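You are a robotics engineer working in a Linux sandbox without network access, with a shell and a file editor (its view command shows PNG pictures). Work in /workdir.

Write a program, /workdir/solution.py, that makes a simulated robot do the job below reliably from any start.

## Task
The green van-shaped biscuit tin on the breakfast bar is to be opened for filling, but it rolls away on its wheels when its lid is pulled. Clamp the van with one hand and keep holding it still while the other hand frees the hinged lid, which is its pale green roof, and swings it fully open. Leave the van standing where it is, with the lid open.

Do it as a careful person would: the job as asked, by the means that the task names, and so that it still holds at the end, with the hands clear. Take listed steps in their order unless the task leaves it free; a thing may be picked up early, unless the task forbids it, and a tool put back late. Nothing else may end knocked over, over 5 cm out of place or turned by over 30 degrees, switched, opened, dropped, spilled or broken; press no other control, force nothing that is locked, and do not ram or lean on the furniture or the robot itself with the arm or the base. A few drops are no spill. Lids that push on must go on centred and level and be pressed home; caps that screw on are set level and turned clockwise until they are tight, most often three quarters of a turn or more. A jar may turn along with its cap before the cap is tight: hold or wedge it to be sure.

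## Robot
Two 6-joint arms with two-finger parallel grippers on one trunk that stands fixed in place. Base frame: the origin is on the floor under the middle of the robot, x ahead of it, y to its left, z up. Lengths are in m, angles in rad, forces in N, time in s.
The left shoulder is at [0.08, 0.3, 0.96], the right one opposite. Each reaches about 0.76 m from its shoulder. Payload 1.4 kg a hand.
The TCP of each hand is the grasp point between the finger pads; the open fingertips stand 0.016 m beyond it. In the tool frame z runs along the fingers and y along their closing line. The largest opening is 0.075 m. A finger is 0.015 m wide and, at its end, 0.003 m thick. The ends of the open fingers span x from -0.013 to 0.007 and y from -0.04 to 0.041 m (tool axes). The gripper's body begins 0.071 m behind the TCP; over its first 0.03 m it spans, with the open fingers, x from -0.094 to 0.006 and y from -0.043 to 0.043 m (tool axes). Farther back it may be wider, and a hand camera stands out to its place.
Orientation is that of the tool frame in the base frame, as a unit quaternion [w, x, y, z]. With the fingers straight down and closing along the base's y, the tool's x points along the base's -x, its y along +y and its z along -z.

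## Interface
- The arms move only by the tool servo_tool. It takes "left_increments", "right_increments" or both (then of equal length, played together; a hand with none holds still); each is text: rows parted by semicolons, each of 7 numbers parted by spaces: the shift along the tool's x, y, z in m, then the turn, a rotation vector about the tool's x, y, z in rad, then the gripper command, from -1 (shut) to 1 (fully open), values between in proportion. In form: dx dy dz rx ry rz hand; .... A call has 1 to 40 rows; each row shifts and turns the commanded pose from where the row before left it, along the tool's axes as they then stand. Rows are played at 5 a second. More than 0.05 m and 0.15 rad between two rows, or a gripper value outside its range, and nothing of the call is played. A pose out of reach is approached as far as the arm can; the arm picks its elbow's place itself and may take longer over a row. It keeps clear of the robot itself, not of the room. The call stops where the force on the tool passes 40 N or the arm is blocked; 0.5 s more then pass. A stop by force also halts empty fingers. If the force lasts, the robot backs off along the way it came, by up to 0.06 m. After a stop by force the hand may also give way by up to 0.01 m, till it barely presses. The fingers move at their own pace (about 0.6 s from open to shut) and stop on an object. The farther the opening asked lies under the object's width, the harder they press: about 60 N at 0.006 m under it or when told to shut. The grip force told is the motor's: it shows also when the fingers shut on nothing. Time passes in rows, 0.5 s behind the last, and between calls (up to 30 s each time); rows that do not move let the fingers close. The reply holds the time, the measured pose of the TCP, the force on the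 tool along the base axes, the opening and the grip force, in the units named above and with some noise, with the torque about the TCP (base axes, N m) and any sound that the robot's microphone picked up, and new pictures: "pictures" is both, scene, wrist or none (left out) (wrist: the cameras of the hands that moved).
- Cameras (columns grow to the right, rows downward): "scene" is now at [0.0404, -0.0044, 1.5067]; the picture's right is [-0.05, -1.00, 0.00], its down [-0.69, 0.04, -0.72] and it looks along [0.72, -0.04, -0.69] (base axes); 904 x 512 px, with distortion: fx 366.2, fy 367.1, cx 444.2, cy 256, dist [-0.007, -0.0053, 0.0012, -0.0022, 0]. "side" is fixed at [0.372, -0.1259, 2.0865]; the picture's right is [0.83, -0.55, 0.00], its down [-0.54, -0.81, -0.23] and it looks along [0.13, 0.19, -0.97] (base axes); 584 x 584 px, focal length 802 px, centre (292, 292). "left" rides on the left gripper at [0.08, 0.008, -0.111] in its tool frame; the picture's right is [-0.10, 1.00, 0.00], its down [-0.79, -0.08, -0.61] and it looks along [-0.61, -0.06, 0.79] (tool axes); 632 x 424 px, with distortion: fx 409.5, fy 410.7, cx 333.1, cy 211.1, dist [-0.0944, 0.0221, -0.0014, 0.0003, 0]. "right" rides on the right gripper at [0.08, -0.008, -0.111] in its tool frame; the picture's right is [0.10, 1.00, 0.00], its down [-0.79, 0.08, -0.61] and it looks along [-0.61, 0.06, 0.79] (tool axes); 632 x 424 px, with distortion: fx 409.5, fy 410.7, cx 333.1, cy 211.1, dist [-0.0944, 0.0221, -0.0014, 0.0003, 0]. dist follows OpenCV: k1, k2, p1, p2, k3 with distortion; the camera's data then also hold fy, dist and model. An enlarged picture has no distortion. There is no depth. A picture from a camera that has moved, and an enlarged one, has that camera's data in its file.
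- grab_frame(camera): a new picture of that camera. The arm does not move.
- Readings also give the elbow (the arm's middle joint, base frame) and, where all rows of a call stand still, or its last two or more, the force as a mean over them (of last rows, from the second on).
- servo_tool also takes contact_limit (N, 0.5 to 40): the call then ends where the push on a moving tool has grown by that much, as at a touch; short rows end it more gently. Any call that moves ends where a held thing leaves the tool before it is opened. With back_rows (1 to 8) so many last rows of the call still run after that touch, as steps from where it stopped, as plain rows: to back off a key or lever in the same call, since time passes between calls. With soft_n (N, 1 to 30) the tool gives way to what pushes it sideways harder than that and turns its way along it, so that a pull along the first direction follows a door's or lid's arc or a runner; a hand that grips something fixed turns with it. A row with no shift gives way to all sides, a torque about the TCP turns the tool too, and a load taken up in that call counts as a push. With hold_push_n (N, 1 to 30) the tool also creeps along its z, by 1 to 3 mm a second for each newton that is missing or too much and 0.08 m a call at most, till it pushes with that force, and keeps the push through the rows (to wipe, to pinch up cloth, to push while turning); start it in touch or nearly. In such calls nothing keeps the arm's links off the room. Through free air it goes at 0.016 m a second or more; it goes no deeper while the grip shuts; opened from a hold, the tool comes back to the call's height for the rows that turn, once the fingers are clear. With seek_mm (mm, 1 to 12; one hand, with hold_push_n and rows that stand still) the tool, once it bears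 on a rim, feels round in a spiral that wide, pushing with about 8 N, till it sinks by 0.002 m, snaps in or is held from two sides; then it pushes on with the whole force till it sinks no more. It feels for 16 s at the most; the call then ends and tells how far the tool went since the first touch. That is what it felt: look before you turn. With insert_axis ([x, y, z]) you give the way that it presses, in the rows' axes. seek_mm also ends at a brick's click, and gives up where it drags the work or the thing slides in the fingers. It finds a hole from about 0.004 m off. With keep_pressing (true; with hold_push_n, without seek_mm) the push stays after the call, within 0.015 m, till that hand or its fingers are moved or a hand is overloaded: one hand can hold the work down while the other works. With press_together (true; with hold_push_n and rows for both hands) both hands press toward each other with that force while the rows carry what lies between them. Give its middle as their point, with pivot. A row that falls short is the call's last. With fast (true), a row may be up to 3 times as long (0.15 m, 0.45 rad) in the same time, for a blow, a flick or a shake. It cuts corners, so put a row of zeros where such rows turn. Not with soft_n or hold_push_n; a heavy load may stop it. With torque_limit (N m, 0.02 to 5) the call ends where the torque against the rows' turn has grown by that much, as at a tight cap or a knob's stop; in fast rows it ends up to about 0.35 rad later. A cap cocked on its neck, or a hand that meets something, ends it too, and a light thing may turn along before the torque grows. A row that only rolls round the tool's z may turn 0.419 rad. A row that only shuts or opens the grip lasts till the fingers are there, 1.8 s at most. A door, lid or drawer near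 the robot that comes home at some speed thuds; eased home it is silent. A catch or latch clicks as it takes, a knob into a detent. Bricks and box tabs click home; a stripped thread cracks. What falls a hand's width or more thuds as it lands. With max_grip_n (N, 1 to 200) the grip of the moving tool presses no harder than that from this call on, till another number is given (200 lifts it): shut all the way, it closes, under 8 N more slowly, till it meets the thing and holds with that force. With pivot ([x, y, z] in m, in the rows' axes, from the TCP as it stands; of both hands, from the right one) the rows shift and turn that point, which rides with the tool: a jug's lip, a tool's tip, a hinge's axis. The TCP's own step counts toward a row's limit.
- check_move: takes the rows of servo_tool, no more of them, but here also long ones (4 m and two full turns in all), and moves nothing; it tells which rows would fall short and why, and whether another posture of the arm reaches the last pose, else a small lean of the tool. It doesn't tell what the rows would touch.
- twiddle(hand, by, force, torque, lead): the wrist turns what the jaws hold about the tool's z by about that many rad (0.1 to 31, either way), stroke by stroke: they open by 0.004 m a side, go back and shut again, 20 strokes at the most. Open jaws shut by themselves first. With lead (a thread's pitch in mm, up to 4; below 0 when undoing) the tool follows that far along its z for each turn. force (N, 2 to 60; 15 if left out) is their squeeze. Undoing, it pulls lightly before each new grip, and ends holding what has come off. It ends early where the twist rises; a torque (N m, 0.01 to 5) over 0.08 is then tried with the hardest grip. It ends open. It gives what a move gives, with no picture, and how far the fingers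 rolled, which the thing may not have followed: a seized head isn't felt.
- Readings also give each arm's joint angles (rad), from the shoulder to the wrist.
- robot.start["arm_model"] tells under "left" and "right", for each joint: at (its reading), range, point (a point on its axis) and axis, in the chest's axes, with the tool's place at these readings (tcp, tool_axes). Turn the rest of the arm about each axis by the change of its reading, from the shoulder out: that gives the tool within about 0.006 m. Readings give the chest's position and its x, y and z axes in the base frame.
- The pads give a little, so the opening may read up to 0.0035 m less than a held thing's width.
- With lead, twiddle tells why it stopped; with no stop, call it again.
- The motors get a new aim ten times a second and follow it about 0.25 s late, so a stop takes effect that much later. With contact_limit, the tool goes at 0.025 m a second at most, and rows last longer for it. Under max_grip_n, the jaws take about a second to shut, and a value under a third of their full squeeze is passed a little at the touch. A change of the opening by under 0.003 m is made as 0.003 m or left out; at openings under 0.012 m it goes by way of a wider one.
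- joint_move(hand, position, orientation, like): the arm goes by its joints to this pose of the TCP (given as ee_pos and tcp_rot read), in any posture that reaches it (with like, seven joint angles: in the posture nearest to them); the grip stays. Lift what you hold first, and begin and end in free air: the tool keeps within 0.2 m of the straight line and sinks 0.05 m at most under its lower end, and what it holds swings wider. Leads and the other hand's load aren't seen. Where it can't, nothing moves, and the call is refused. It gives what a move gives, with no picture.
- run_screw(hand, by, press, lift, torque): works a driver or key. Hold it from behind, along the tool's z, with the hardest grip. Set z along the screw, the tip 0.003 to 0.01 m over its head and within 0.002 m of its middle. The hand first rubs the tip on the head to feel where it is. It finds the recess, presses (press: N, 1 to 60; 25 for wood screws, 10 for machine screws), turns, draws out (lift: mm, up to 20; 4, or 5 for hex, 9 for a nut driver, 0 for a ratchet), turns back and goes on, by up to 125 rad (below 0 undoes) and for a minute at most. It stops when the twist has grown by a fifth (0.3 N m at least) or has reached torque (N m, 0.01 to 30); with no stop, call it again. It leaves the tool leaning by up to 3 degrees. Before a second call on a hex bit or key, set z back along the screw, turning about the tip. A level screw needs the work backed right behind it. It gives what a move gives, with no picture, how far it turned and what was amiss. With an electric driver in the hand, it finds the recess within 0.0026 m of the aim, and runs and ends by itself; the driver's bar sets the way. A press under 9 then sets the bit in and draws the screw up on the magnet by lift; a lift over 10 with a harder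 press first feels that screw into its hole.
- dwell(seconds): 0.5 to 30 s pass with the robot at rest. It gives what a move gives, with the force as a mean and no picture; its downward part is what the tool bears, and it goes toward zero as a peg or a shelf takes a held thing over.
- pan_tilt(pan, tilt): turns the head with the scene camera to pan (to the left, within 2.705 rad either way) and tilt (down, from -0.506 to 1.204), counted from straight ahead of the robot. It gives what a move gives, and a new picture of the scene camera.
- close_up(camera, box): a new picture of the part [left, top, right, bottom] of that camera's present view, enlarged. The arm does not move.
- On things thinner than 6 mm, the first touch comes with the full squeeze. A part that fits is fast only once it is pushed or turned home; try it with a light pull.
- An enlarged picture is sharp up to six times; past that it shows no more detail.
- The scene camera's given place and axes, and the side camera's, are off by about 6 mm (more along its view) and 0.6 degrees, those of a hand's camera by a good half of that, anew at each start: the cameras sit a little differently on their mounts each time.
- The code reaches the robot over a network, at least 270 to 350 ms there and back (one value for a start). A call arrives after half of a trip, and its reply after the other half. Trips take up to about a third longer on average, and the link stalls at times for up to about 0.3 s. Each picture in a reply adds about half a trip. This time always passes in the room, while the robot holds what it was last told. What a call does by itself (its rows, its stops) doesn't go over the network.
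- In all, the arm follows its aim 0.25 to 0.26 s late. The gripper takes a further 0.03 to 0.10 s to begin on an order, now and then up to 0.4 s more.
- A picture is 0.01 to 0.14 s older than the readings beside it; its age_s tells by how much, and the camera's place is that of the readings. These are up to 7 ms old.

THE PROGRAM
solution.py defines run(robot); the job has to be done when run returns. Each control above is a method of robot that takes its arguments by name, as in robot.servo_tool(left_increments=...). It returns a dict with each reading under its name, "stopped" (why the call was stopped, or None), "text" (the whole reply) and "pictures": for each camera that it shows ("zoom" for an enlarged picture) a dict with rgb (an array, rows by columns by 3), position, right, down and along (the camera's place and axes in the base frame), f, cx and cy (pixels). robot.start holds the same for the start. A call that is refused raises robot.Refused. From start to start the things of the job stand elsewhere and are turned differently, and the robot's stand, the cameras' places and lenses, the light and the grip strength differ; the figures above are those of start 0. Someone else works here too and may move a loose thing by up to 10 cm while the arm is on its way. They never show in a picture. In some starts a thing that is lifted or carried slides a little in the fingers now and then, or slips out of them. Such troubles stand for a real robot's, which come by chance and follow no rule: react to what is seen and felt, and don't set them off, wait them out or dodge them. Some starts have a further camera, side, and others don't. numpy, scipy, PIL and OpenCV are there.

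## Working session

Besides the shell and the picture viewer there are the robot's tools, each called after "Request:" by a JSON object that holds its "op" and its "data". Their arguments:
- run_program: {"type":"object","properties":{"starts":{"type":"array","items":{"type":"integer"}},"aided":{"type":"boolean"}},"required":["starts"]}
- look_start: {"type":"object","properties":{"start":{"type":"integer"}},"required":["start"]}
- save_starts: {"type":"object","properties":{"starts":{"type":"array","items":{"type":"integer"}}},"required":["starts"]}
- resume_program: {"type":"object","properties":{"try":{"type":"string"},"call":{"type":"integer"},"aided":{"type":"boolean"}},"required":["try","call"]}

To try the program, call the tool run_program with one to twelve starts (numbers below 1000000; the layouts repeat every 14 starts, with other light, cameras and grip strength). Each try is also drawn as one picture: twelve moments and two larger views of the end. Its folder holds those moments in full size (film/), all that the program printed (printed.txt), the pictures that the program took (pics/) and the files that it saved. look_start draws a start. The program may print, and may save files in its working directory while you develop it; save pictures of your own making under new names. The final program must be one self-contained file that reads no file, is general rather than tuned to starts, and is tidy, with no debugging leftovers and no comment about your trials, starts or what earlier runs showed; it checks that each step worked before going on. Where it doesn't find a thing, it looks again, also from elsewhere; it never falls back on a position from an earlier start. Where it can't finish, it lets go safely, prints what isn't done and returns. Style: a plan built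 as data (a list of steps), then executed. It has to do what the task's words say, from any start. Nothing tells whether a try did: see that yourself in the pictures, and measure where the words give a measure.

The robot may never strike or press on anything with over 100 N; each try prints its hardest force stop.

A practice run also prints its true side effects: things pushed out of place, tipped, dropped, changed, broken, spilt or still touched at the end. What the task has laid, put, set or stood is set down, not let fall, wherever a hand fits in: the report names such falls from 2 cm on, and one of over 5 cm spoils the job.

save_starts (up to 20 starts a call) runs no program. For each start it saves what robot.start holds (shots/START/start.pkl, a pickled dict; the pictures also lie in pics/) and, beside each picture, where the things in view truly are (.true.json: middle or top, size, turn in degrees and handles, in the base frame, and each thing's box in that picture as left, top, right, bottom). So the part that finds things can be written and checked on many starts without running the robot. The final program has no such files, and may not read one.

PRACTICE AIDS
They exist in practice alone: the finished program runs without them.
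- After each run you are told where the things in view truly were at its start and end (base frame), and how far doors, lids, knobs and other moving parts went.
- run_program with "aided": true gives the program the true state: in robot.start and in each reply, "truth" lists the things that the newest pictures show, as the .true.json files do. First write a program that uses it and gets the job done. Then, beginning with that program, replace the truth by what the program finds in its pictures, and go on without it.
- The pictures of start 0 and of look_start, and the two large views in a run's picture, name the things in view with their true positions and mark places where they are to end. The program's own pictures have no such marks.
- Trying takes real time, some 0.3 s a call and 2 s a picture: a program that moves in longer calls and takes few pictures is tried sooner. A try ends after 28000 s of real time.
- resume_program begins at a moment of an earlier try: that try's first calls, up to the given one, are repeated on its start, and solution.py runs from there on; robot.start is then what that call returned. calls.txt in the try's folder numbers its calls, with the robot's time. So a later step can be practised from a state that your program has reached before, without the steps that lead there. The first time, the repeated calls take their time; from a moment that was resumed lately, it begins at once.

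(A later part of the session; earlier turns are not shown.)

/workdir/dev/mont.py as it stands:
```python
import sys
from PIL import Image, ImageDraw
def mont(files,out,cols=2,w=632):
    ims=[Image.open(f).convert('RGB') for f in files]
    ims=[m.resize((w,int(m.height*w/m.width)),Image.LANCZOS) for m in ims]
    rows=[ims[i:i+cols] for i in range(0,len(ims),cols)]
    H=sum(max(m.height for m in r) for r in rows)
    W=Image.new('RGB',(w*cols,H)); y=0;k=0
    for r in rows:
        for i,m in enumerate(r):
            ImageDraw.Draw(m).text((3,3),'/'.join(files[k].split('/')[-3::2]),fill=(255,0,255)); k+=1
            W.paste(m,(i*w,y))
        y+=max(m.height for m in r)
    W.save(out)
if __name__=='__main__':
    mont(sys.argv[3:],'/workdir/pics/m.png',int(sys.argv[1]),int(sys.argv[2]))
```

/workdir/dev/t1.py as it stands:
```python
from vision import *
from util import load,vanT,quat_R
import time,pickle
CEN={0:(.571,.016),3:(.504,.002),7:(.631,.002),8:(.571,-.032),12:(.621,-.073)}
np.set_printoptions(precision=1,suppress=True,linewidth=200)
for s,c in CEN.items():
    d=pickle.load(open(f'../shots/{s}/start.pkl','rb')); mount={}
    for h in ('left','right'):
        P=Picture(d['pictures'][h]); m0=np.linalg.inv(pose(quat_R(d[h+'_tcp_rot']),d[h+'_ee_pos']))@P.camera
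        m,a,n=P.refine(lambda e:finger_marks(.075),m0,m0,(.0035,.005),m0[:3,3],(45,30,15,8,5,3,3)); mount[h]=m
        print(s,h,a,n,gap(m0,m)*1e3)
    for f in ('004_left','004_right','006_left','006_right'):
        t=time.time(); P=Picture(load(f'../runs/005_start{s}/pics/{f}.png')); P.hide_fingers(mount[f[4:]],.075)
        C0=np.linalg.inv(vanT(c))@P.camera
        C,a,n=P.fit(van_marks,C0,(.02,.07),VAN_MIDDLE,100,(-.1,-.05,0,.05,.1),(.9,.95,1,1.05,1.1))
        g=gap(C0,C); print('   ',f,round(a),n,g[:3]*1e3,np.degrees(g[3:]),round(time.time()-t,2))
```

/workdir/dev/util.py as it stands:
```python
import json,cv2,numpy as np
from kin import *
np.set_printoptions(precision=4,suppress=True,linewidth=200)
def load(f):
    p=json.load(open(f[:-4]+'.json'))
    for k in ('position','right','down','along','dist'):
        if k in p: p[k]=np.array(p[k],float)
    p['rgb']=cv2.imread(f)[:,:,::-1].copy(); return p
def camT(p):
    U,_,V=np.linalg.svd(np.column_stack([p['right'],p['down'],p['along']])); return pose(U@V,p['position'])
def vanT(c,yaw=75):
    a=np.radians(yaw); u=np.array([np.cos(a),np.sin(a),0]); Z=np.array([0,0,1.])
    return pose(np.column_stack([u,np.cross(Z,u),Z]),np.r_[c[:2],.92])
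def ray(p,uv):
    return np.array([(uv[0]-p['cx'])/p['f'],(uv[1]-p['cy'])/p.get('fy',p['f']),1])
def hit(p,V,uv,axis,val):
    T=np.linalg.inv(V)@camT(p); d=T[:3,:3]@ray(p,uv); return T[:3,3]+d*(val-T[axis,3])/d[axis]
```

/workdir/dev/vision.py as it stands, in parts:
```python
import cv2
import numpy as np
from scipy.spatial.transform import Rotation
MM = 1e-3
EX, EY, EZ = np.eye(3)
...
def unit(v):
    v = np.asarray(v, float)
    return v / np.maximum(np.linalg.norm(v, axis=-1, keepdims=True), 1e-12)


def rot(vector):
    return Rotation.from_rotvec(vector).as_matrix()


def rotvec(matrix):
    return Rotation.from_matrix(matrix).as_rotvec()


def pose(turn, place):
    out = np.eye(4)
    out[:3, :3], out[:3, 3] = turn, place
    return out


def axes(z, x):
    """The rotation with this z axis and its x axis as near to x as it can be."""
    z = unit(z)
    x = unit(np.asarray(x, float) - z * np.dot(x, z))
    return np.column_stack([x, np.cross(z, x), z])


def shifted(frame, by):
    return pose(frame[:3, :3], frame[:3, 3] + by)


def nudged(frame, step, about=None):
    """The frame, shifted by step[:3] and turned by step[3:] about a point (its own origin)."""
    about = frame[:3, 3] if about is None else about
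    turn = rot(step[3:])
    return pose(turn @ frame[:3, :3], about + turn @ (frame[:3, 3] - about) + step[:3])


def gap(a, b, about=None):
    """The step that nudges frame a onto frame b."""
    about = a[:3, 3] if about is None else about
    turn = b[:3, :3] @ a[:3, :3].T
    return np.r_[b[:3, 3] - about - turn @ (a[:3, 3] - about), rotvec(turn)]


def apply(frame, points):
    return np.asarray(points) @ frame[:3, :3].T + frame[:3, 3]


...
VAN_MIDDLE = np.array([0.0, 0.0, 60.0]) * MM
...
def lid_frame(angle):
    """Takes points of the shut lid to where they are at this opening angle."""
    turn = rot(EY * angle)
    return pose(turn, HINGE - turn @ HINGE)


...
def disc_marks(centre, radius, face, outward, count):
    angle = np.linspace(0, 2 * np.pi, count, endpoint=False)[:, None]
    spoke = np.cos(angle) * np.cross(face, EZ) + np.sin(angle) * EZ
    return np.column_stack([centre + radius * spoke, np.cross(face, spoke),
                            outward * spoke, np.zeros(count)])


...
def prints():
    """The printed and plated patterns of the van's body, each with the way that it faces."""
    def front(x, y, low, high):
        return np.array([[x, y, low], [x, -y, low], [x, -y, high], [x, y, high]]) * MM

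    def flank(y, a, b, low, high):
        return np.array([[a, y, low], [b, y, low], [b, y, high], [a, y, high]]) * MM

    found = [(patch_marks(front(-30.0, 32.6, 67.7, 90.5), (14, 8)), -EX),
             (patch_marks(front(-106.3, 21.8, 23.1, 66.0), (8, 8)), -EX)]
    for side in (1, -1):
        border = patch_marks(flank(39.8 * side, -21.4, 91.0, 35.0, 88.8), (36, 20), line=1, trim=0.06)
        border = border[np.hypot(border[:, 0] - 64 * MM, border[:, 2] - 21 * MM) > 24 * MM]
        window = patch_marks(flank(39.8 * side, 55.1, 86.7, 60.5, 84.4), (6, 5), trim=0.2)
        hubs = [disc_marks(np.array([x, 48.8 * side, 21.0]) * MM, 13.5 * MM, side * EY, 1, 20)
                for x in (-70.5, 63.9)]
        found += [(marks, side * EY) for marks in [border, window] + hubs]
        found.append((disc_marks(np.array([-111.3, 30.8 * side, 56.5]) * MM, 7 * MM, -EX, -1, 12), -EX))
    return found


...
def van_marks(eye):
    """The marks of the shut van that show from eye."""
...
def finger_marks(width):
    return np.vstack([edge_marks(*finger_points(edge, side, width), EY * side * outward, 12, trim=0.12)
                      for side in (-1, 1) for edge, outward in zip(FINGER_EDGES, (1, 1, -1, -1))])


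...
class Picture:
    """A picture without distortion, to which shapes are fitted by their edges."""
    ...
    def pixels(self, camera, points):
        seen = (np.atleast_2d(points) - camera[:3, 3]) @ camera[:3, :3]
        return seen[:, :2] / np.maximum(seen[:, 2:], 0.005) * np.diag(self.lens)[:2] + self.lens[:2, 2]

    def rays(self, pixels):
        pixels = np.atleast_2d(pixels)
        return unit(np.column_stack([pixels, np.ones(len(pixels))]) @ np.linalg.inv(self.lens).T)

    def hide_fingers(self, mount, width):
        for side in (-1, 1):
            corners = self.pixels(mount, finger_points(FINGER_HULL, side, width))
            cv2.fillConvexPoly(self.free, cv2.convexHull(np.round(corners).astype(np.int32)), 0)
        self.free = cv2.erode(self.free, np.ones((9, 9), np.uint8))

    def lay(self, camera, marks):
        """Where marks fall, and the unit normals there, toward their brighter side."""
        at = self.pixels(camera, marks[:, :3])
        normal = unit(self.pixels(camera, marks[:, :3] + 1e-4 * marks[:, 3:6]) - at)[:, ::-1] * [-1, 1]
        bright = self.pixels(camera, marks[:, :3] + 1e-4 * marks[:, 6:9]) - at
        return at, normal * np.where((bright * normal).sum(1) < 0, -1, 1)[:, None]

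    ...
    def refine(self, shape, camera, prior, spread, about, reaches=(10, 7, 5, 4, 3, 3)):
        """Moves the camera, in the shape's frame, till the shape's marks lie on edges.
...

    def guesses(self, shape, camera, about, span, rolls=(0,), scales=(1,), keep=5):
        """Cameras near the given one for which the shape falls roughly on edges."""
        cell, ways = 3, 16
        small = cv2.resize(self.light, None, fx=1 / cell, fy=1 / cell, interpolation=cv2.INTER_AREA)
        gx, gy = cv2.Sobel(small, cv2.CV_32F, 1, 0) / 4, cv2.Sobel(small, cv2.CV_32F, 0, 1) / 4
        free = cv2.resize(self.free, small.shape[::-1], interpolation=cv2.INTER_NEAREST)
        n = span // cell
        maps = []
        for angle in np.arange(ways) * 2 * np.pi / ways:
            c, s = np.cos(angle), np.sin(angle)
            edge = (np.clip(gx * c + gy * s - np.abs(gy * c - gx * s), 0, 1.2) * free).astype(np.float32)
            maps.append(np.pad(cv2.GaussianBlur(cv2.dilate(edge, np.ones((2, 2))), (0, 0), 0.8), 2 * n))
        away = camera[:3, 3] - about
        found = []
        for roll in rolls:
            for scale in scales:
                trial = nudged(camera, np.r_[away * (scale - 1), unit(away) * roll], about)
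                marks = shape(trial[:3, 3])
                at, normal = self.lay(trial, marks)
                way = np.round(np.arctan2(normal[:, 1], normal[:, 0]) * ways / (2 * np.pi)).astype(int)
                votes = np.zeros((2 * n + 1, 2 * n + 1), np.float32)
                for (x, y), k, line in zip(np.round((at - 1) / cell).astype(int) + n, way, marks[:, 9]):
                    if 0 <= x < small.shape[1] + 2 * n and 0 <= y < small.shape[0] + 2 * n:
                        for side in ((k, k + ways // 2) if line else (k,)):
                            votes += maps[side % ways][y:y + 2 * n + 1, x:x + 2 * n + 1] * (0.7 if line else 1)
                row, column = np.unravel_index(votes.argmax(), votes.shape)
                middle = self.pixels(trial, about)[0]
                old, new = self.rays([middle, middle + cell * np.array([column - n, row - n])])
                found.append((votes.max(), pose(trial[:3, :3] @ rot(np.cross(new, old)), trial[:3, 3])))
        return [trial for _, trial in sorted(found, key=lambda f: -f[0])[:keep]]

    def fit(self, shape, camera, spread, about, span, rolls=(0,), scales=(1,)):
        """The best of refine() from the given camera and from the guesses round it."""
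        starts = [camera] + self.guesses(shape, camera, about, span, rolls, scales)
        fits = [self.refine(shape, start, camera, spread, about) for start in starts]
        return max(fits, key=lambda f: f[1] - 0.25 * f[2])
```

```bash
cd /workdir/dev; python3 - <<'E'
s=open('vision.py').read()
s=s.replace("def guesses(self, shape, camera, about, span, rolls=(0,), scales=(1,), keep=5):","def guesses(self, shape, camera, about, span, rolls, scales, orbits, keep=6):")
old=s[s.index("        away = camera[:3, 3] - about\n"):s.index("        return [trial for _, trial in sorted(found")]
new='''        away = camera[:3, 3] - about
        found = []
        for roll, scale, across, upward in product(rolls, scales, orbits, orbits):
            turn = unit(away) * roll + camera[:3, :2] @ [across, upward]
            trial = nudged(camera, np.r_[away * (scale - 1), turn], about)
            marks = shape(trial[:3, 3])
            at, normal = self.lay(trial, marks)
            way = np.round(np.arctan2(normal[:, 1], normal[:, 0]) * ways / (2 * np.pi)).astype(int)
            votes = np.zeros((2 * n + 1, 2 * n + 1), np.float32)
            for (x, y), k, line in zip(np.round((at - 1) / cell).astype(int) + n, way, marks[:, 9]):
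                if 0 <= x < small.shape[1] + 2 * n and 0 <= y < small.shape[0] + 2 * n:
                    for side in ((k, k + ways // 2) if line else (k,)):
                        votes += maps[side % ways][y:y + 2 * n + 1, x:x + 2 * n + 1] * (0.7 if line else 1)
            row, column = np.unravel_index(votes.argmax(), votes.shape)
            middle = self.pixels(trial, about)[0]
            old, new = self.rays([middle, middle + cell * np.array([column - n, row - n])])
            found.append((votes.max(), pose(trial[:3, :3] @ rot(np.cross(new, old)), trial[:3, 3])))
'''
s=s.replace(old,new)
s=s.replace("def fit(self, shape, camera, spread, about, span, rolls=(0,), scales=(1,)):","def fit(self, shape, camera, spread, about, span, rolls=(0,), scales=(1,), orbits=(0,)):")
s=s.replace("self.guesses(shape, camera, about, span, rolls, scales)","self.guesses(shape, camera, about, span, rolls, scales, orbits)")
s=s.replace("import cv2\n","from itertools import product\n\nimport cv2\n",1)
s=s.replace("disc_marks(np.array([-111.3, 30.8 * side, 56.5])","disc_marks(np.array([-111.3, 30.8 * side, 56.5])")
open('vision.py','w').write(s)
E
sed -i 's/(.9,.95,1,1.05,1.1))/(.9,.95,1,1.05,1.1),(-.06,0,.06))/' t1.py; python3 t1.py | grep right
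cat > motion.py <<'E'


# ---------------------------------------------------------------- arms

class Failed(Exception):
    """A step did not work."""


JOINTS = [0, 1, 3, 4, 5, 6]
OPEN = 0.075


def read_pose(reply, hand):
    w, x, y, z = reply[hand + '_tcp_rot']
    return pose(Rotation.from_quat([x, y, z, w]).as_matrix(), reply[hand + '_ee_pos'])


def line(a, b, step=0.03, turn=0.1):
    """Poses from a (left out) to b in even steps."""
    way = gap(a, b)
    count = int(max(1, np.ceil(np.linalg.norm(way[:3]) / step), np.ceil(np.linalg.norm(way[3:]) / turn)))
    return [nudged(a, way * k / count) for k in range(1, count + 1)]


class Arm:
    """One arm's kinematics, and what is known of how its hand lies off its readings."""

    def __init__(self, hand, start):
        model, chest = start['arm_model'][hand], pose(np.array(start['chest axes']).T, start['chest position'])
        self.hand = hand
        self.zero = np.array(model['at'])[JOINTS]
        self.limits = np.array(model['range'])[JOINTS]
        self.pivots = apply(chest, np.array(model['point'])[JOINTS])
        self.spins = unit(np.array(model['axis'])[JOINTS]) @ chest[:3, :3].T
        self.home = chest @ pose(axes(model['tool_axes'][2], model['tool_axes'][0]), model['tcp'])
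        self.note(start)
        self.aim = self.read            # the commanded pose
        self.opening = OPEN             # the commanded opening
        self.lead = np.zeros(6)         # how far the aim has to lie past a goal
        self.bend = np.zeros(6)         # true joint angles less the read ones
        self.offset = np.zeros(3)       # what then remains of the hand's place
        self.mount = None               # the hand's camera in the tool frame

    def note(self, reply):
        self.read = read_pose(reply, self.hand)
        self.angles = np.array(reply[self.hand + '_joint angles'])[JOINTS]
        self.width = reply[self.hand + '_width']
        self.squeeze = reply[self.hand + '_gripper_force']
        self.force = np.array(reply[self.hand + '_contact_force'])

    def links(self, angles):
        frames, frame = [], np.eye(4)
        for pivot, turn in zip(self.pivots, rot(self.spins * (angles - self.zero)[:, None])):
            frame = frame @ pose(turn, pivot - turn @ pivot)
            frames.append(frame)
        return frames

    def tool(self, angles):
        return self.links(angles)[-1] @ self.home

    def jacobian(self, angles):
        frames = self.links(angles)
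        tool = frames[-1] @ self.home
        spins = np.array([f[:3, :3] @ s for f, s in zip(frames, self.spins)])
        pivots = np.array([apply(f, p) for f, p in zip(frames, self.pivots)])
        return tool, np.vstack([np.cross(spins, tool[:3, 3] - pivots).T, spins.T])

    def solve(self, goal, seed=None):
        """Joint angles for a tool pose, and by how much they miss it."""
        angles = np.array(self.angles if seed is None else seed, float)
        weights = np.repeat([1.0, 0.2], 3)
        low, high = self.limits[:, 0] + 0.004, self.limits[:, 1] - 0.004
        for _ in range(80):
            tool, slope = self.jacobian(angles)
            miss, slope = gap(tool, goal) * weights, slope * weights[:, None]
            if np.linalg.norm(miss) < 2e-5:
                break
            push = slope.T @ miss
            slope[:, ((angles <= low) & (push < 0)) | ((angles >= high) & (push > 0))] = 0
            step = np.linalg.solve(slope.T @ slope + 2e-4 * np.eye(6), slope.T @ miss)
            angles = np.clip(angles + step * min(1, 0.3 / max(np.abs(step).max(), 1e-9)), low, high)
        return angles, np.linalg.norm(miss)

    def true(self, read=None):
        """Where the hand truly is at these readings."""
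        read = self.read if read is None else read
        angles, _ = self.solve(read)
        return shifted(self.tool(angles + self.bend) @ np.linalg.inv(self.tool(angles)) @ read, self.offset)

    def as_read(self, goal, seed=None):
        """What the readings say when the hand is truly at the goal."""
        goal = shifted(goal, -self.offset)
        angles, _ = self.solve(goal, seed)
        return self.tool(angles - self.bend) @ np.linalg.inv(self.tool(angles)) @ goal

    def learn(self, seen):
        """Takes in that the hand is now truly at this pose; its turn is put down to the wrist."""
        for _ in range(4):
            slope = self.jacobian(self.angles + self.bend)[1][3:, 3:]
            miss = gap(self.true(), seen)[3:]
            self.bend[3:] += np.linalg.solve(slope.T @ slope + 1e-3 * np.eye(3), slope.T @ miss)
        self.offset = self.offset + gap(self.true(), seen)[:3]

    def rows(self, path, openings):
        text, last = [], self.aim
        for aim, opening in zip(path, openings):
            step = np.linalg.inv(last) @ aim
            numbers = np.r_[step[:3, 3], rotvec(step[:3, :3]), 2 * opening / OPEN - 1]
            text.append(' '.join('%.5f' % number for number in numbers))
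            last = aim
        return ';'.join(text)

    def sweep(self, start, goal, seed=None):
        """Poses from start to goal along a straight line of the joints."""
        first, _ = self.solve(start)
        last, _ = self.solve(goal, first if seed is None else seed)
        fine = [self.tool(first + (last - first) * k) for k in np.linspace(0, 1, 61)]
        steps = np.array([gap(a, b) for a, b in zip(fine, fine[1:])])
        cost = np.maximum(np.linalg.norm(steps[:, :3], axis=1) / 0.03, np.linalg.norm(steps[:, 3:], axis=1) / 0.1)
        run = np.r_[0, np.cumsum(cost)]
        marks = np.interp(np.linspace(0, run[-1], int(run[-1]) + 2), run, np.linspace(0, 1, 61))
        return [self.tool(first + (last - first) * k) for k in marks]


class Rig:
    """The robot: plays paths and keeps the arms' state."""

    def __init__(self, robot):
        self.robot = robot
        self.reply = robot.start
        self.arms = {hand: Arm(hand, robot.start) for hand in ('left', 'right')}

    def note(self, reply):
        self.reply = reply
        for arm in self.arms.values():
            arm.note(reply)
        return reply

    def play(self, paths, openings=None, **options):
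        """Plays the arms' paths of aims together; gives why they were stopped, or None."""
        count = max(len(path) for path in paths.values())
        paths = {arm: list(path) + [path[-1]] * (count - len(path)) for arm, path in paths.items()}
        openings = {arm: np.broadcast_to((openings or {}).get(arm, arm.opening), count) for arm in paths}
        for k in range(0, count, 40):
            rows = {arm.hand + '_increments': arm.rows(path[k:k + 40], openings[arm][k:k + 40])
                    for arm, path in paths.items()}
            stopped = self.note(self.robot.servo_tool(**rows, **options))['stopped']
            for arm, path in paths.items():
                arm.aim, arm.opening = path[k:k + 40][-1], openings[arm][k:k + 40][-1]
                if stopped:
                    arm.aim, arm.lead = arm.read, np.zeros(6)
            if stopped:
                return stopped
        return None
E
cat > e4.py <<'E'

np.set_printoptions(precision=1,suppress=True,linewidth=200)
def show(g,arm,V,tag):
    T=np.linalg.inv(V)@arm.true(); e=gap(arm.aim,arm.read); R=V[:3,:3].T
    print(tag,arm.hand,'t=%.1f'%g.reply['time_s'],'at',T[:3,3]*1e3,'lag',R@e[:3]*1e3,R@np.degrees(e[3:]),'F',R@arm.force,'w %.1f'%(arm.width*1e3),arm.squeeze,g.reply['stopped'] or '', [l for l in g.reply['text'].split('\n') if 'sound' in l or 'reach' in l or 'hear' in l])
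def truth(r):
    return [(x['name'][:8],x['centre'],x.get('yaw'),x.get('tilt'),x.get('now')) for x in r.get('truth',[]) if 'tin' in x['name']]
def sight(g,arm,V,wide=False,shape=van_marks,learn=True):
    r=g.robot.grab_frame(camera=arm.hand); P=Picture(r['pictures'][arm.hand]); P.hide_fingers(arm.mount,arm.width)
    C0=np.linalg.inv(V)@arm.true()@arm.mount
    if wide: C,a,n=P.fit(shape,C0,(.02,.07),VAN_MIDDLE,100,(-.1,-.05,0,.05,.1),(.9,.95,1,1.05,1.1),(-.06,0,.06))
    else: C,a,n=P.fit(shape,C0,(.008,.025),VAN_MIDDLE,45,(-.03,0,.03),(.97,1,1.03))
    T=C@np.linalg.inv(arm.mount); d=gap(np.linalg.inv(V)@arm.true(),T)
    print('  sight',arm.hand,round(a),n,'at',T[:3,3]*1e3,'corr',d[:3]*1e3,np.degrees(d[3:]),truth(r))
    if learn: arm.learn(V@T)
    return T
def go(g,arm,goal,step=.02,settle=2,op=None,**kw):
    want=arm.as_read(goal)
    g.play({arm:line(arm.aim,nudged(want,arm.lead),step)},None if op is None else {arm:op},**kw)
    for k in range(settle):
        e=gap(arm.read,want)
        if np.linalg.norm(e[:3])<.0008: break
        arm.lead=arm.lead+e*.8
        g.play({arm:[nudged(want,arm.lead)]*2})
def hold_pose(V,x,z,e=30):
    e=np.radians(e); return V@pose(axes([np.cos(e),0,-np.sin(e)],-EZ),[x,0,z])
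def lid_pose(V,x,y,z,yaw=.1): return V@pose(axes([np.sin(yaw),-np.cos(yaw),0],EX),[x,y,z])
def setup(robot):
    g=Rig(robot); L,R=g.arms['left'],g.arms['right']
    t=[x for x in robot.start['truth'] if x['name'].startswith('van')][0]
    V=pose(rot(EZ*np.radians(t['yaw'])),np.r_[t['centre'][:2],.92])
    for arm in (L,R):
        P=Picture(robot.start['pictures'][arm.hand]); m0=np.linalg.inv(arm.read)@P.camera
        arm.mount,a,n=P.refine(lambda e:finger_marks(arm.width),m0,m0,(.0035,.005),m0[:3,3],(45,30,15,8,5,3,3))
    def rise(arm):
        A=arm.aim; out=line(A,shifted(A,[0,0,1.0-A[2,3]])) if A[2,3]<0.995 else []
        B=out[-1] if out else A
        side=np.cross(EZ,unit((B[:3,3]-arm.pivots[0])*[1,1,0]))
        return out+line(B,pose(rot(-side*0.6)@B[:3,:3],[B[0,3],B[1,3],1.12]))
    g.play({a:rise(a) for a in (L,R)})
    g.play({L:L.sweep(L.aim,lid_pose(V,.06,.13,.125),[0.5,0.2,1.8,-0.5,1.57,-1]),R:R.sweep(R.aim,hold_pose(V,-.17,.125))})
    sight(g,R,V,True); sight(g,L,V,True)
    go(g,R,hold_pose(V,-.115,.095),settle=0); sight(g,R,V)
    go(g,R,hold_pose(V,-.07,.07),settle=1); sight(g,R,V)
    go(g,R,hold_pose(V,-.056,.060),step=.006); sight(g,R,V); show(g,R,V,'there')
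    go(g,R,hold_pose(V,-.056,.060),step=.006); show(g,R,V,'there')
    g.play({R:[R.aim]*8},{R:np.array([.068,.062,.056,.05,0,0,0,0])}); show(g,R,V,'shut'); sight(g,R,V,learn=False)
    go(g,L,lid_pose(V,-.04,.085,.10),settle=0,op=.03); sight(g,L,V)
    go(g,L,lid_pose(V,-.04,.060,.099),settle=1); sight(g,L,V)
    go(g,L,lid_pose(V,-.0385,.036,.099),step=.008); sight(g,L,V); show(g,L,V,'in')
    go(g,L,lid_pose(V,-.0355,.036,.101),step=.008,settle=1); sight(g,L,V); show(g,L,V,'against'); show(g,R,V,'   ')
    g.play({L:[L.aim]*8},{L:np.array([.024,.018,.012,.006,0,0,0,0])}); show(g,L,V,'pinch'); sight(g,L,V,learn=False)
    return g,L,R,V
def zoom(g,cam,X,h):
    P=Picture(g.robot.start['pictures'][cam]); u,v=P.pixels(P.camera,X)[0]; W,H=P.size; k=H/W
    u=np.clip(u,h,W-h); v=np.clip(v,h*k,H-h*k)
    return g.robot.close_up(camera=cam,box=[int(u-h),int(v-h*k),int(u+h),int(v+h*k)])
E
cat > e5.py <<'E'
def run(robot):
    g,L,R,V=setup(robot)
    zoom(g,'scene',apply(V,[-.02,0,.09]),90); zoom(g,'side',apply(V,[-.03,0,.09]),70)
    A=L.aim; Vi=np.linalg.inv(V)
    for k in range(1,9):
        g.play({L:line(L.aim,V@lid_frame(np.radians(2*k))@Vi@A,.002)+[V@lid_frame(np.radians(2*k))@Vi@A]},pictures='scene')
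        show(g,L,V,'lift%d'%(2*k)); show(g,R,V,'     '); print('      ',truth(g.reply))
    zoom(g,'scene',apply(V,[-.02,0,.09]),90); robot.grab_frame(camera='left'); robot.grab_frame(camera='right')
E
cat > mk.sh <<'E'
#!/bin/bash
cd /workdir/dev; cat vision.py motion.py "$@" > ../solution.py
E
./mk.sh e4.py e5.py
```

```text
0 right 96.0 96 [-2.9  1.6  5.7  2.4 -2.2 -0.8]
    004_right 203 208 [5.7 3.  3.9] [ 0.4  3.5 -0.4] 0.76
    006_right 169 200 [ 4.   2.  15.4] [ 0.2  6.5 -0.7] 0.72
3 right 96.0 96 [ 4.  -4.1 -4.6  4.9 -0.7 -0.7]
    004_right 192 196 [-8.  -5.2  7.3] [-2.4 -0.9  1. ] 0.87
    006_right 177 190 [-11.1  -4.4  14.1] [-2.9  1.1  0.6] 0.81
7 right 96.0 96 [ 7.5 -1.4 -2.2 -2.1  5.9  1.4]
    004_right 165 182 [ -4.3 -14.7   6.7] [-4.3  4.1  4. ] 0.81
    006_right 194 204 [ -4.8 -13.8   8.5] [-5.2  5.2  2.6] 0.83
8 right 96.0 96 [-2.4  4.7 -2.2  1.2 -2.1 -3.1]
    004_right 219 225 [-3.5  4.1  8.9] [-0.5 -0.3 -0.3] 0.86
    006_right 168 191 [-7.3  6.8 22.1] [-1.3  2.4 -0.3] 0.78
12 right 95.4147 96 [ 0.7 -0.4  0.3  8.   0.3 -4.6]
    004_right 163 177 [0.3 1.4 3.5] [ 2.2  3.3 -0.6] 0.82
    006_right 168 200 [-6.6  5.8 14.3] [ 2.   7.6 -1. ] 0.79
```

Request:
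{"op": "run_program", "data": {"starts": [0], "aided": true}}

```text
start 0: the program ran to its end; ended at 64 s after 45 calls; force stops 0; side effects: tin van is still touched; tin van lid is still touched; picture: runs/008_start0/film.png
truly, at the start (base frame, m): van-shaped biscuit tin middle [0.571, 0.016, 0.977], turned 75.0 degrees; biscuit tin lid middle [0.579, 0.049, 1.021], turned to -0.0 degrees (shut 0.0, open 110.0); ballpoint pen middle [0.399, -0.482, 0.924], turned -130.0 degrees; rear van wheels middle [0.587, 0.078, 0.941], turned to 0.0 degrees (shut 0.0, open 360.0); front van wheels middle [0.552, -0.052, 0.941], turned to 0.0 degrees (shut 0.0, open 360.0)
truly, at the end (base frame, m): van-shaped biscuit tin middle [0.597, 0.004, 0.98], turned 71.0 degrees; biscuit tin lid middle [0.605, 0.038, 1.024], turned to 0.1 degrees (shut 0.0, open 110.0); front van wheels middle [0.576, -0.062, 0.944], turned to 4.6 degrees (shut 0.0, open 360.0); rear van wheels middle [0.62, 0.064, 0.944], turned to 2.0 degrees (shut 0.0, open 360.0)
truly, parts that move: biscuit tin lid turns from 0 (shut) to 110 (open) degrees: -0 at the start, -0 to 0.1 on the way, 0.1 at the end; rear van wheels turns from 0 (shut) to 360 (open) degrees: 0 at the start, -2.5 to 2 on the way, 2 at the end; front van wheels turns from 0 (shut) to 360 (open) degrees: 0 at the start, 0 to 4.6 on the way, 4.6 at the end
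, None), ('biscuit ', [0.607, 0.035, 1.024], None, None, -0.0)]
lift4 left t=51.7 at [-34.3  40.9 102. ] lag [-19.4   5.6  -7.1] [ 0.  -0.  -2.5] F [-3.3  4.7 -0.8] w 7.8 15.8  []
      right t=51.7 at [-61.6 -26.5  61.3] lag [ -5.8 -24.4   5.1] [-4.3  0.  -4.1] F [ 0.9 -3.7 -0.7] w 55.7 58.8  []
       [('van-shap', [0.599, 0.002, 0.981], 71.0, 4, None), ('biscuit ', [0.607, 0.035, 1.024], None, None, -0.0)]
lift6 left t=53.3 at [-34.   41.  102.6] lag [-19.2   6.3 -10.4] [ 0.9 -1.  -2.3] F [-4.9  3.1 -2.3] w 8.1 16.8  []
      right t=53.3 at [-61.1 -25.6  61.1] lag [ -5.4 -23.4   4.9] [-4.2  0.  -4.3] F [ 0.8 -3.8 -1. ] w 55.7 59.0  []
       [('van-shap', [0.599, 0.002, 0.98], 71.0, 4, None), ('biscuit ', [0.607, 0.036, 1.024], None, None, -0.0)]
lift8 left t=54.9 at [-34.   40.8 102.6] lag [-19.4   6.7 -14.4] [ 1.5 -1.5 -2.3] F [-2.7  4.4 -3.3] w 8.1 17.6  []
      right t=54.9 at [-60.7 -25.2  61.1] lag [ -5.  -23.    4.9] [-4.2 -0.  -4.1] F [ 1.4 -2.5  0.1] w 55.7 58.9  []
       [('van-shap', [0.598, 0.003, 0.98], 71.0, 4, None), ('biscuit ', [0.606, 0.036, 1.024], None, None, 0.0)]
lift10 left t=56.5 at [-33.9  40.3 103.1] lag [-19.8   6.6 -17.9] [ 2.1 -1.9 -2.4] F [-4.   3.6 -2. ] w 8.4 18.7  []
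      right t=56.5 at [-60.7 -25.2  61.1] lag [ -5.  -23.    4.9] [-4.1 -0.  -4.2] F [ 1.3 -4.1 -0.5] w 55.7 58.9  []
       [('van-shap', [0.598, 0.003, 0.98], 71.0, 4, None), ('biscuit ', [0.606, 0.036, 1.024], None, None, 0.0)]
lift12 left t=58.0 at [-33.9  40.3 103.5] lag [-20.4   7.1 -21.5] [ 2.8 -2.5 -2.8] F [-2.7  6.2 -3.1] w 8.4 19.7  []
      right t=58.0 at [-60.7 -24.4  60.9] lag [ -5.  -22.3   4.7] [-3.9  0.1 -4.2] F [ 2.1 -3.7  0.4] w 55.7 58.7  []
       [('van-shap', [0.598, 0.003, 0.98], 71.0, 4, None), ('biscuit ', [0.606, 0.036, 1.024], None, None, 0.0)]
lift14 left t=59.6 at [-33.4  40.5 104.4] lag [-20.6   8.  -24.7] [ 3.5 -2.8 -3.1] F [-3.6  3.6 -2.9] w 8.7 21.9  []
      right t=59.6 at [-60.4 -23.8  60.9] lag [ -4.6 -21.7   4.6] [-3.7  0.1 -4.1] F [ 0.6 -2.6  0.2] w 55.7 59.1  []
       [('van-shap', [0.597, 0.004, 0.98], 71.0, 4, None), ('biscuit ', [0.606, 0.037, 1.024], None, None, 0.0)]
lift16 left t=61.7 at [-33.1  40.4 104.6] lag [-21.    8.5 -28.4] [ 4.2 -3.2 -3.4] F [-4.   2.7 -2.5] w 8.7 59.9  []
      right t=61.7 at [-59.7 -23.5  61.1] lag [ -4.  -21.3   4.9] [-3.6  0.1 -4.1] F [ 1.6 -3.5  0.9] w 55.7 58.5  []
       [('van-shap', [0.597, 0.004, 0.98], 71.0, 4, None), ('biscuit ', [0.605, 0.038, 1.024], None, None, 0.1)]
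```

```bash
cd /workdir/runs/008_start0; head -42 printed.txt | cut -c1-230; ls pics/*.png | xargs -n1 basename | tr '\n' ' '; cd pics; python3 /workdir/dev/mont.py 3 520 $(ls *_left.png | tail -5 | head -4) $(ls *_zoom.png | head -2)
```

```text
  sight right 159 192 at [-175.8   -1.4  114.9] corr [ -4.2  -0.9 -10.7] [ 0.2  1.4 -0.5] [('van-shap', [0.571, 0.016, 0.977], 75.0, 0, None), ('biscuit ', [0.579, 0.049, 1.021], None, None, -0.0)]
  sight left 162 178 at [ 61.5 134.9 131.1] corr [0.6 7.6 1.4] [ 0.3 -0.1  2.3] [('van-shap', [0.571, 0.016, 0.977], 75.0, 0, None), ('biscuit ', [0.579, 0.049, 1.021], None, None, -0.0)]
  sight right 125 173 at [-112.7    0.3  103.5] corr [ 2.7 -0.1  5. ] [ 0.3  3.  -0.1] [('van-shap', [0.571, 0.016, 0.977], 75.0, 0, None), ('biscuit ', [0.579, 0.049, 1.021], None, None, -0.0)]
  sight right 76 123 at [-71.6   1.2  71.2] corr [-1.4  1.2  0.1] [0.1 1.7 0.2] [('van-shap', [0.571, 0.016, 0.977], 75.0, 0, None), ('biscuit ', [0.579, 0.049, 1.021], None, None, -0.0)]
  sight right 52 78 at [-55.2   1.   57.4] corr [ 1.   0.5 -1.1] [-0.  -1.1  0.3] [('van-shap', [0.571, 0.016, 0.977], 75.0, 0, None), ('biscuit ', [0.579, 0.049, 1.021], None, None, -0.0)]
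there right t=18.8 at [-55.2   1.   57.4] lag [-1.3 -0.   3.8] [-0.7 -0.2 -0.1] F [-1.7  2.6 -0.6] w 75.0 0.2  []
there right t=23.1 at [-56.    0.5  59. ] lag [-0.7  2.5  2.1] [ 0.1 -0.3  0.4] F [-2.6  5.  -1.8] w 75.0 0.1  []
shut right t=25.6 at [-55.5  -1.2  58.5] lag [-0.2  0.8  1.7] [-0.1 -0.1 -0. ] F [ 0.5 -2.3  1.5] w 55.7 58.6  []
  sight right 47 72 at [-58.2  -0.9  58.5] corr [-2.7  0.3 -0. ] [ 0.4  1.3 -0.8] [('van-shap', [0.571, 0.016, 0.977], 75.0, 0, None), ('biscuit ', [0.58, 0.049, 1.021], None, None, -0.0)]
  sight left 105 110 at [-36.3  91.6 100.8] corr [ 0.5  5.  -1.1] [-2.   0.3 -0.7] [('van-shap', [0.571, 0.016, 0.977], 75.0, 0, None), ('biscuit ', [0.58, 0.049, 1.021], None, None, -0.0)]
  sight left 99 106 at [-42.3  63.8  99.9] corr [-2.5  3.4  0.5] [-1.4  0.3 -0.4] [('van-shap', [0.571, 0.016, 0.977], 75.0, 0, None), ('biscuit ', [0.58, 0.049, 1.021], None, None, -0.0)]
  sight left 52 104 at [-46.5  35.6  97. ] corr [-5.4 -1.  -2. ] [-1.1  1.8 -0.4] [('van-shap', [0.594, 0.001, 0.98], 71.0, 3, None), ('biscuit ', [0.603, 0.034, 1.023], None, None, -0.0)]
in left t=36.1 at [-46.5  35.6  97. ] lag [-10.2   9.8   3.8] [-0.7  0.2 -0.2] F [ 3.2 13.7  0.9] w 29.4 0.2  []
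  sight left 55 108 at [-37.8  40.6  97.8] corr [5.4 7.6 0.4] [-2.3  1.6 -0.7] [('van-shap', [0.597, 0.001, 0.98], 71.0, 4, None), ('biscuit ', [0.605, 0.034, 1.024], None, None, -0.0)]
against left t=39.1 at [-37.8  40.6  97.8] lag [-22.8   4.6  -3. ] [-0.4  0.9 -2.4] F [-6.1  1.3 -0.2] w 29.4 0.0  []
    right t=39.1 at [-62.6 -24.7  61.2] lag [ -6.9 -22.6   4.9] [-3.8  0.1 -4. ] F [ 0.1 -3.  -0.8] w 55.7 58.6  []
pinch left t=47.2 at [-34.7  41.2 101.4] lag [-19.8   5.    0.6] [-0.7  0.9 -2. ] F [-5.1  2.1  0.2] w 8.1 16.9  []
  sight left 60 110 at [-39.9  46.  100.9] corr [-5.2  4.8 -0.4] [-1.4  0.3 -0.3] [('van-shap', [0.6, 0.001, 0.981], 71.0, 4, None), ('biscuit ', [0.608, 0.034, 1.024], None, None, -0.0)]
lift2 left t=50.1 at [-34.4  41.3 101.6] lag [-19.5   5.5  -3.3] [-0.5  0.7 -2.1] F [-4.6  3.8 -1.5] w 7.8 15.6  []
      right t=50.1 at [-61.7 -26.5  61.3] lag [ -5.9 -24.4   5.1] [-4.3  0.  -4.1] F [ 0.  -2.9 -0.4] w 55.7 58.7  []
       [('van-shap', [0.599, 0.002, 0.981], 71.0, 4, None), ('biscuit ', [0.607, 0.035, 1.024], None, None, -0.0)]
lift4 left t=51.7 at [-34.3  40.9 102. ] lag [-19.4   5.6  -7.1] [ 0.  -0.  -2.5] F [-3.3  4.7 -0.8] w 7.8 15.8  []
      right t=51.7 at [-61.6 -26.5  61.3] lag [ -5.8 -24.4   5.1] [-4.3  0.  -4.1] F [ 0.9 -3.7 -0.7] w 55.7 58.8  []
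       [('van-shap', [0.599, 0.002, 0.981], 71.0, 4, None), ('biscuit ', [0.607, 0.035, 1.024], None, None, -0.0)]
lift6 left t=53.3 at [-34.   41.  102.6] lag [-19.2   6.3 -10.4] [ 0.9 -1.  -2.3] F [-4.9  3.1 -2.3] w 8.1 16.8  []
      right t=53.3 at [-61.1 -25.6  61.1] lag [ -5.4 -23.4   4.9] [-4.2  0.  -4.3] F [ 0.8 -3.8 -1. ] w 55.7 59.0  []
       [('van-shap', [0.599, 0.002, 0.98], 71.0, 4, None), ('biscuit ', [0.607, 0.036, 1.024], None, None, -0.0)]
lift8 left t=54.9 at [-34.   40.8 102.6] lag [-19.4   6.7 -14.4] [ 1.5 -1.5 -2.3] F [-2.7  4.4 -3.3] w 8.1 17.6  []
      right t=54.9 at [-60.7 -25.2  61.1] lag [ -5.  -23.    4.9] [-4.2 -0.  -4.1] F [ 1.4 -2.5  0.1] w 55.7 58.9  []
       [('van-shap', [0.598, 0.003, 0.98], 71.0, 4, None), ('biscuit ', [0.606, 0.036, 1.024], None, None, 0.0)]
lift10 left t=56.5 at [-33.9  40.3 103.1] lag [-19.8   6.6 -17.9] [ 2.1 -1.9 -2.4] F [-4.   3.6 -2. ] w 8.4 18.7  []
      right t=56.5 at [-60.7 -25.2  61.1] lag [ -5.  -23.    4.9] [-4.1 -0.  -4.2] F [ 1.3 -4.1 -0.5] w 55.7 58.9  []
       [('van-shap', [0.598, 0.003, 0.98], 71.0, 4, None), ('biscuit ', [0.606, 0.036, 1.024], None, None, 0.0)]
lift12 left t=58.0 at [-33.9  40.3 103.5] lag [-20.4   7.1 -21.5] [ 2.8 -2.5 -2.8] F [-2.7  6.2 -3.1] w 8.4 19.7  []
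      right t=58.0 at [-60.7 -24.4  60.9] lag [ -5.  -22.3   4.7] [-3.9  0.1 -4.2] F [ 2.1 -3.7  0.4] w 55.7 58.7  []
       [('van-shap', [0.598, 0.003, 0.98], 71.0, 4, None), ('biscuit ', [0.606, 0.036, 1.024], None, None, 0.0)]
lift14 left t=59.6 at [-33.4  40.5 104.4] lag [-20.6   8.  -24.7] [ 3.5 -2.8 -3.1] F [-3.6  3.6 -2.9] w 8.7 21.9  []
      right t=59.6 at [-60.4 -23.8  60.9] lag [ -4.6 -21.7   4.6] [-3.7  0.1 -4.1] F [ 0.6 -2.6  0.2] w 55.7 59.1  []
       [('van-shap', [0.597, 0.004, 0.98], 71.0, 4, None), ('biscuit ', [0.606, 0.037, 1.024], None, None, 0.0)]
lift16 left t=61.7 at [-33.1  40.4 104.6] lag [-21.    8.5 -28.4] [ 4.2 -3.2 -3.4] F [-4.   2.7 -2.5] w 8.7 59.9  []
      right t=61.7 at [-59.7 -23.5  61.1] lag [ -4.  -21.3   4.9] [-3.6  0.1 -4.1] F [ 1.6 -3.5  0.9] w 55.7 58.5  []
       [('van-shap', [0.597, 0.004, 0.98], 71.0, 4, None), ('biscuit ', [0.605, 0.038, 1.024], None, None, 0.1)]
000_left.png 000_right.png 000_scene.png 000_side.png 004_right.png 005_left.png 007_right.png 011_right.png 016_right.png 022_right.png 024_left.png 028_left.png 032_left.png 036_left.png 039_left.png 040_zoom.png 041_zoom.png 042_scene.png 043_scene.png 044_scene.png 045_scene.png 046_scene.png 047_scene.png 048_scene.png 049_scene.png 050_zoom.png 051_left.png 052_right.png 
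```

View /workdir/pics/m.png

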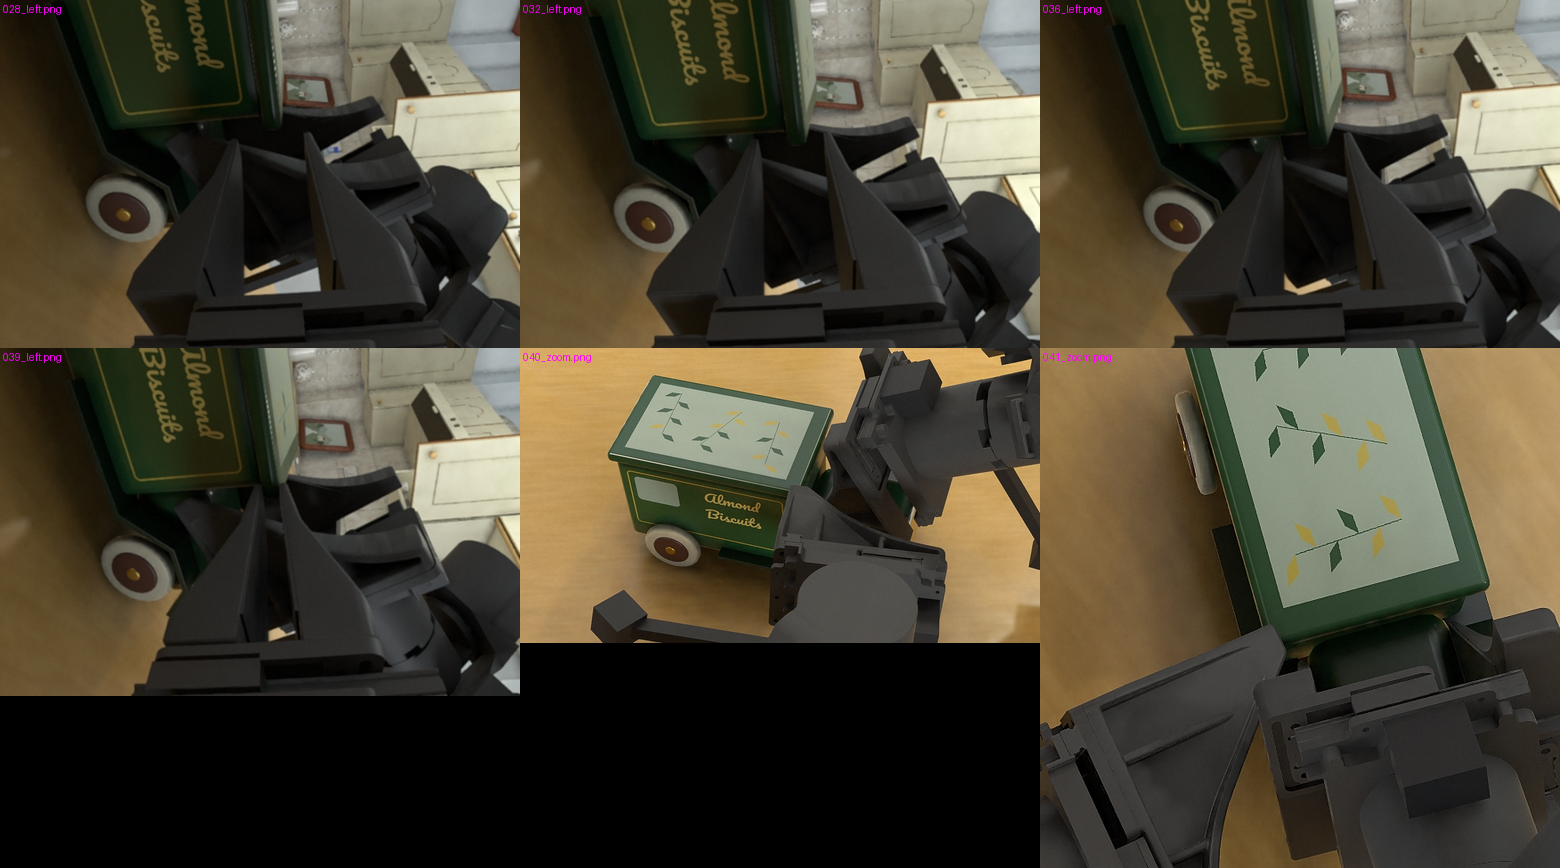

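```bash
cd /workdir/dev; cat > ortho.py <<'E'
from vision import *
from util import load,vanT
from PIL import Image
CEN={0:(.571,.016),3:(.504,.002),7:(.631,.002),8:(.571,-.032),12:(.621,-.073)}
def nofront(e):
    m=van_marks(e); return m[m[:,0]>-.1]
def ortho(f,c,axis,val,rng,sc=7,fixed=True,gam=.7):
    P=Picture(load(f)); C0=np.linalg.inv(vanT(c))@P.camera
    C,a,n=P.fit(nofront,C0,(.015,.007 if fixed else .07),VAN_MIDDLE,100,(-.05,0,.05),(.95,1,1.05))
    print(f,a,n,C[:3,3])
    (a0,a1),(b0,b1)=rng; A,B=np.meshgrid(np.arange(a0,a1,1/sc),np.arange(b1,b0,-1/sc))
    X=np.zeros(A.shape+(3,)); oth=[i for i in range(3) if i!=axis]; X[...,oth[0]]=A; X[...,oth[1]]=B; X[...,axis]=val
    px=P.pixels(C,X.reshape(-1,3)*MM).reshape(A.shape+(2,)).astype(np.float32)
    im=cv2.remap(P.rgb,px,None,cv2.INTER_CUBIC); im=np.clip((im/255)**gam*255,0,255).astype(np.uint8)
    for a in range(-120,121,10):
        for b in range(-120,121,10): cv2.circle(im,(int((a-a0)*sc),int((b1-b)*sc)),1,(255,0,255),-1)
        cv2.putText(im,str(a),(int((a-a0)*sc)-12,12),0,.4,(255,255,255)); cv2.putText(im,str(a),(0,int((b1-a)*sc)+4),0,.4,(255,255,255))
    return im
if __name__=='__main__':
    a=ortho('../runs/005_start0/pics/002_zoom.png',CEN[0],2,56.5,((-120,-20),(-55,55)),6)
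    b=ortho('../runs/005_start7/pics/006_left.png',CEN[7],1,31,((-120,-20),(0,110)),6,False,.5)
    c=ortho('../runs/005_start0/pics/008_zoom.png',CEN[0],0,-106,((-50,50),(0,110)),6,False)
    Image.fromarray(np.hstack([a,b,c])).save('../pics/m.png')
E
python3 ortho.py
```

```text
../runs/005_start0/pics/002_zoom.png 110.0 111 [-0.1852  0.1584  1.1773]
../runs/005_start7/pics/006_left.png 89.088104 96 [0.0387 0.2187 0.1035]
../runs/005_start0/pics/008_zoom.png 115.29787 132 [-0.2723  0.0052  0.0954]
```

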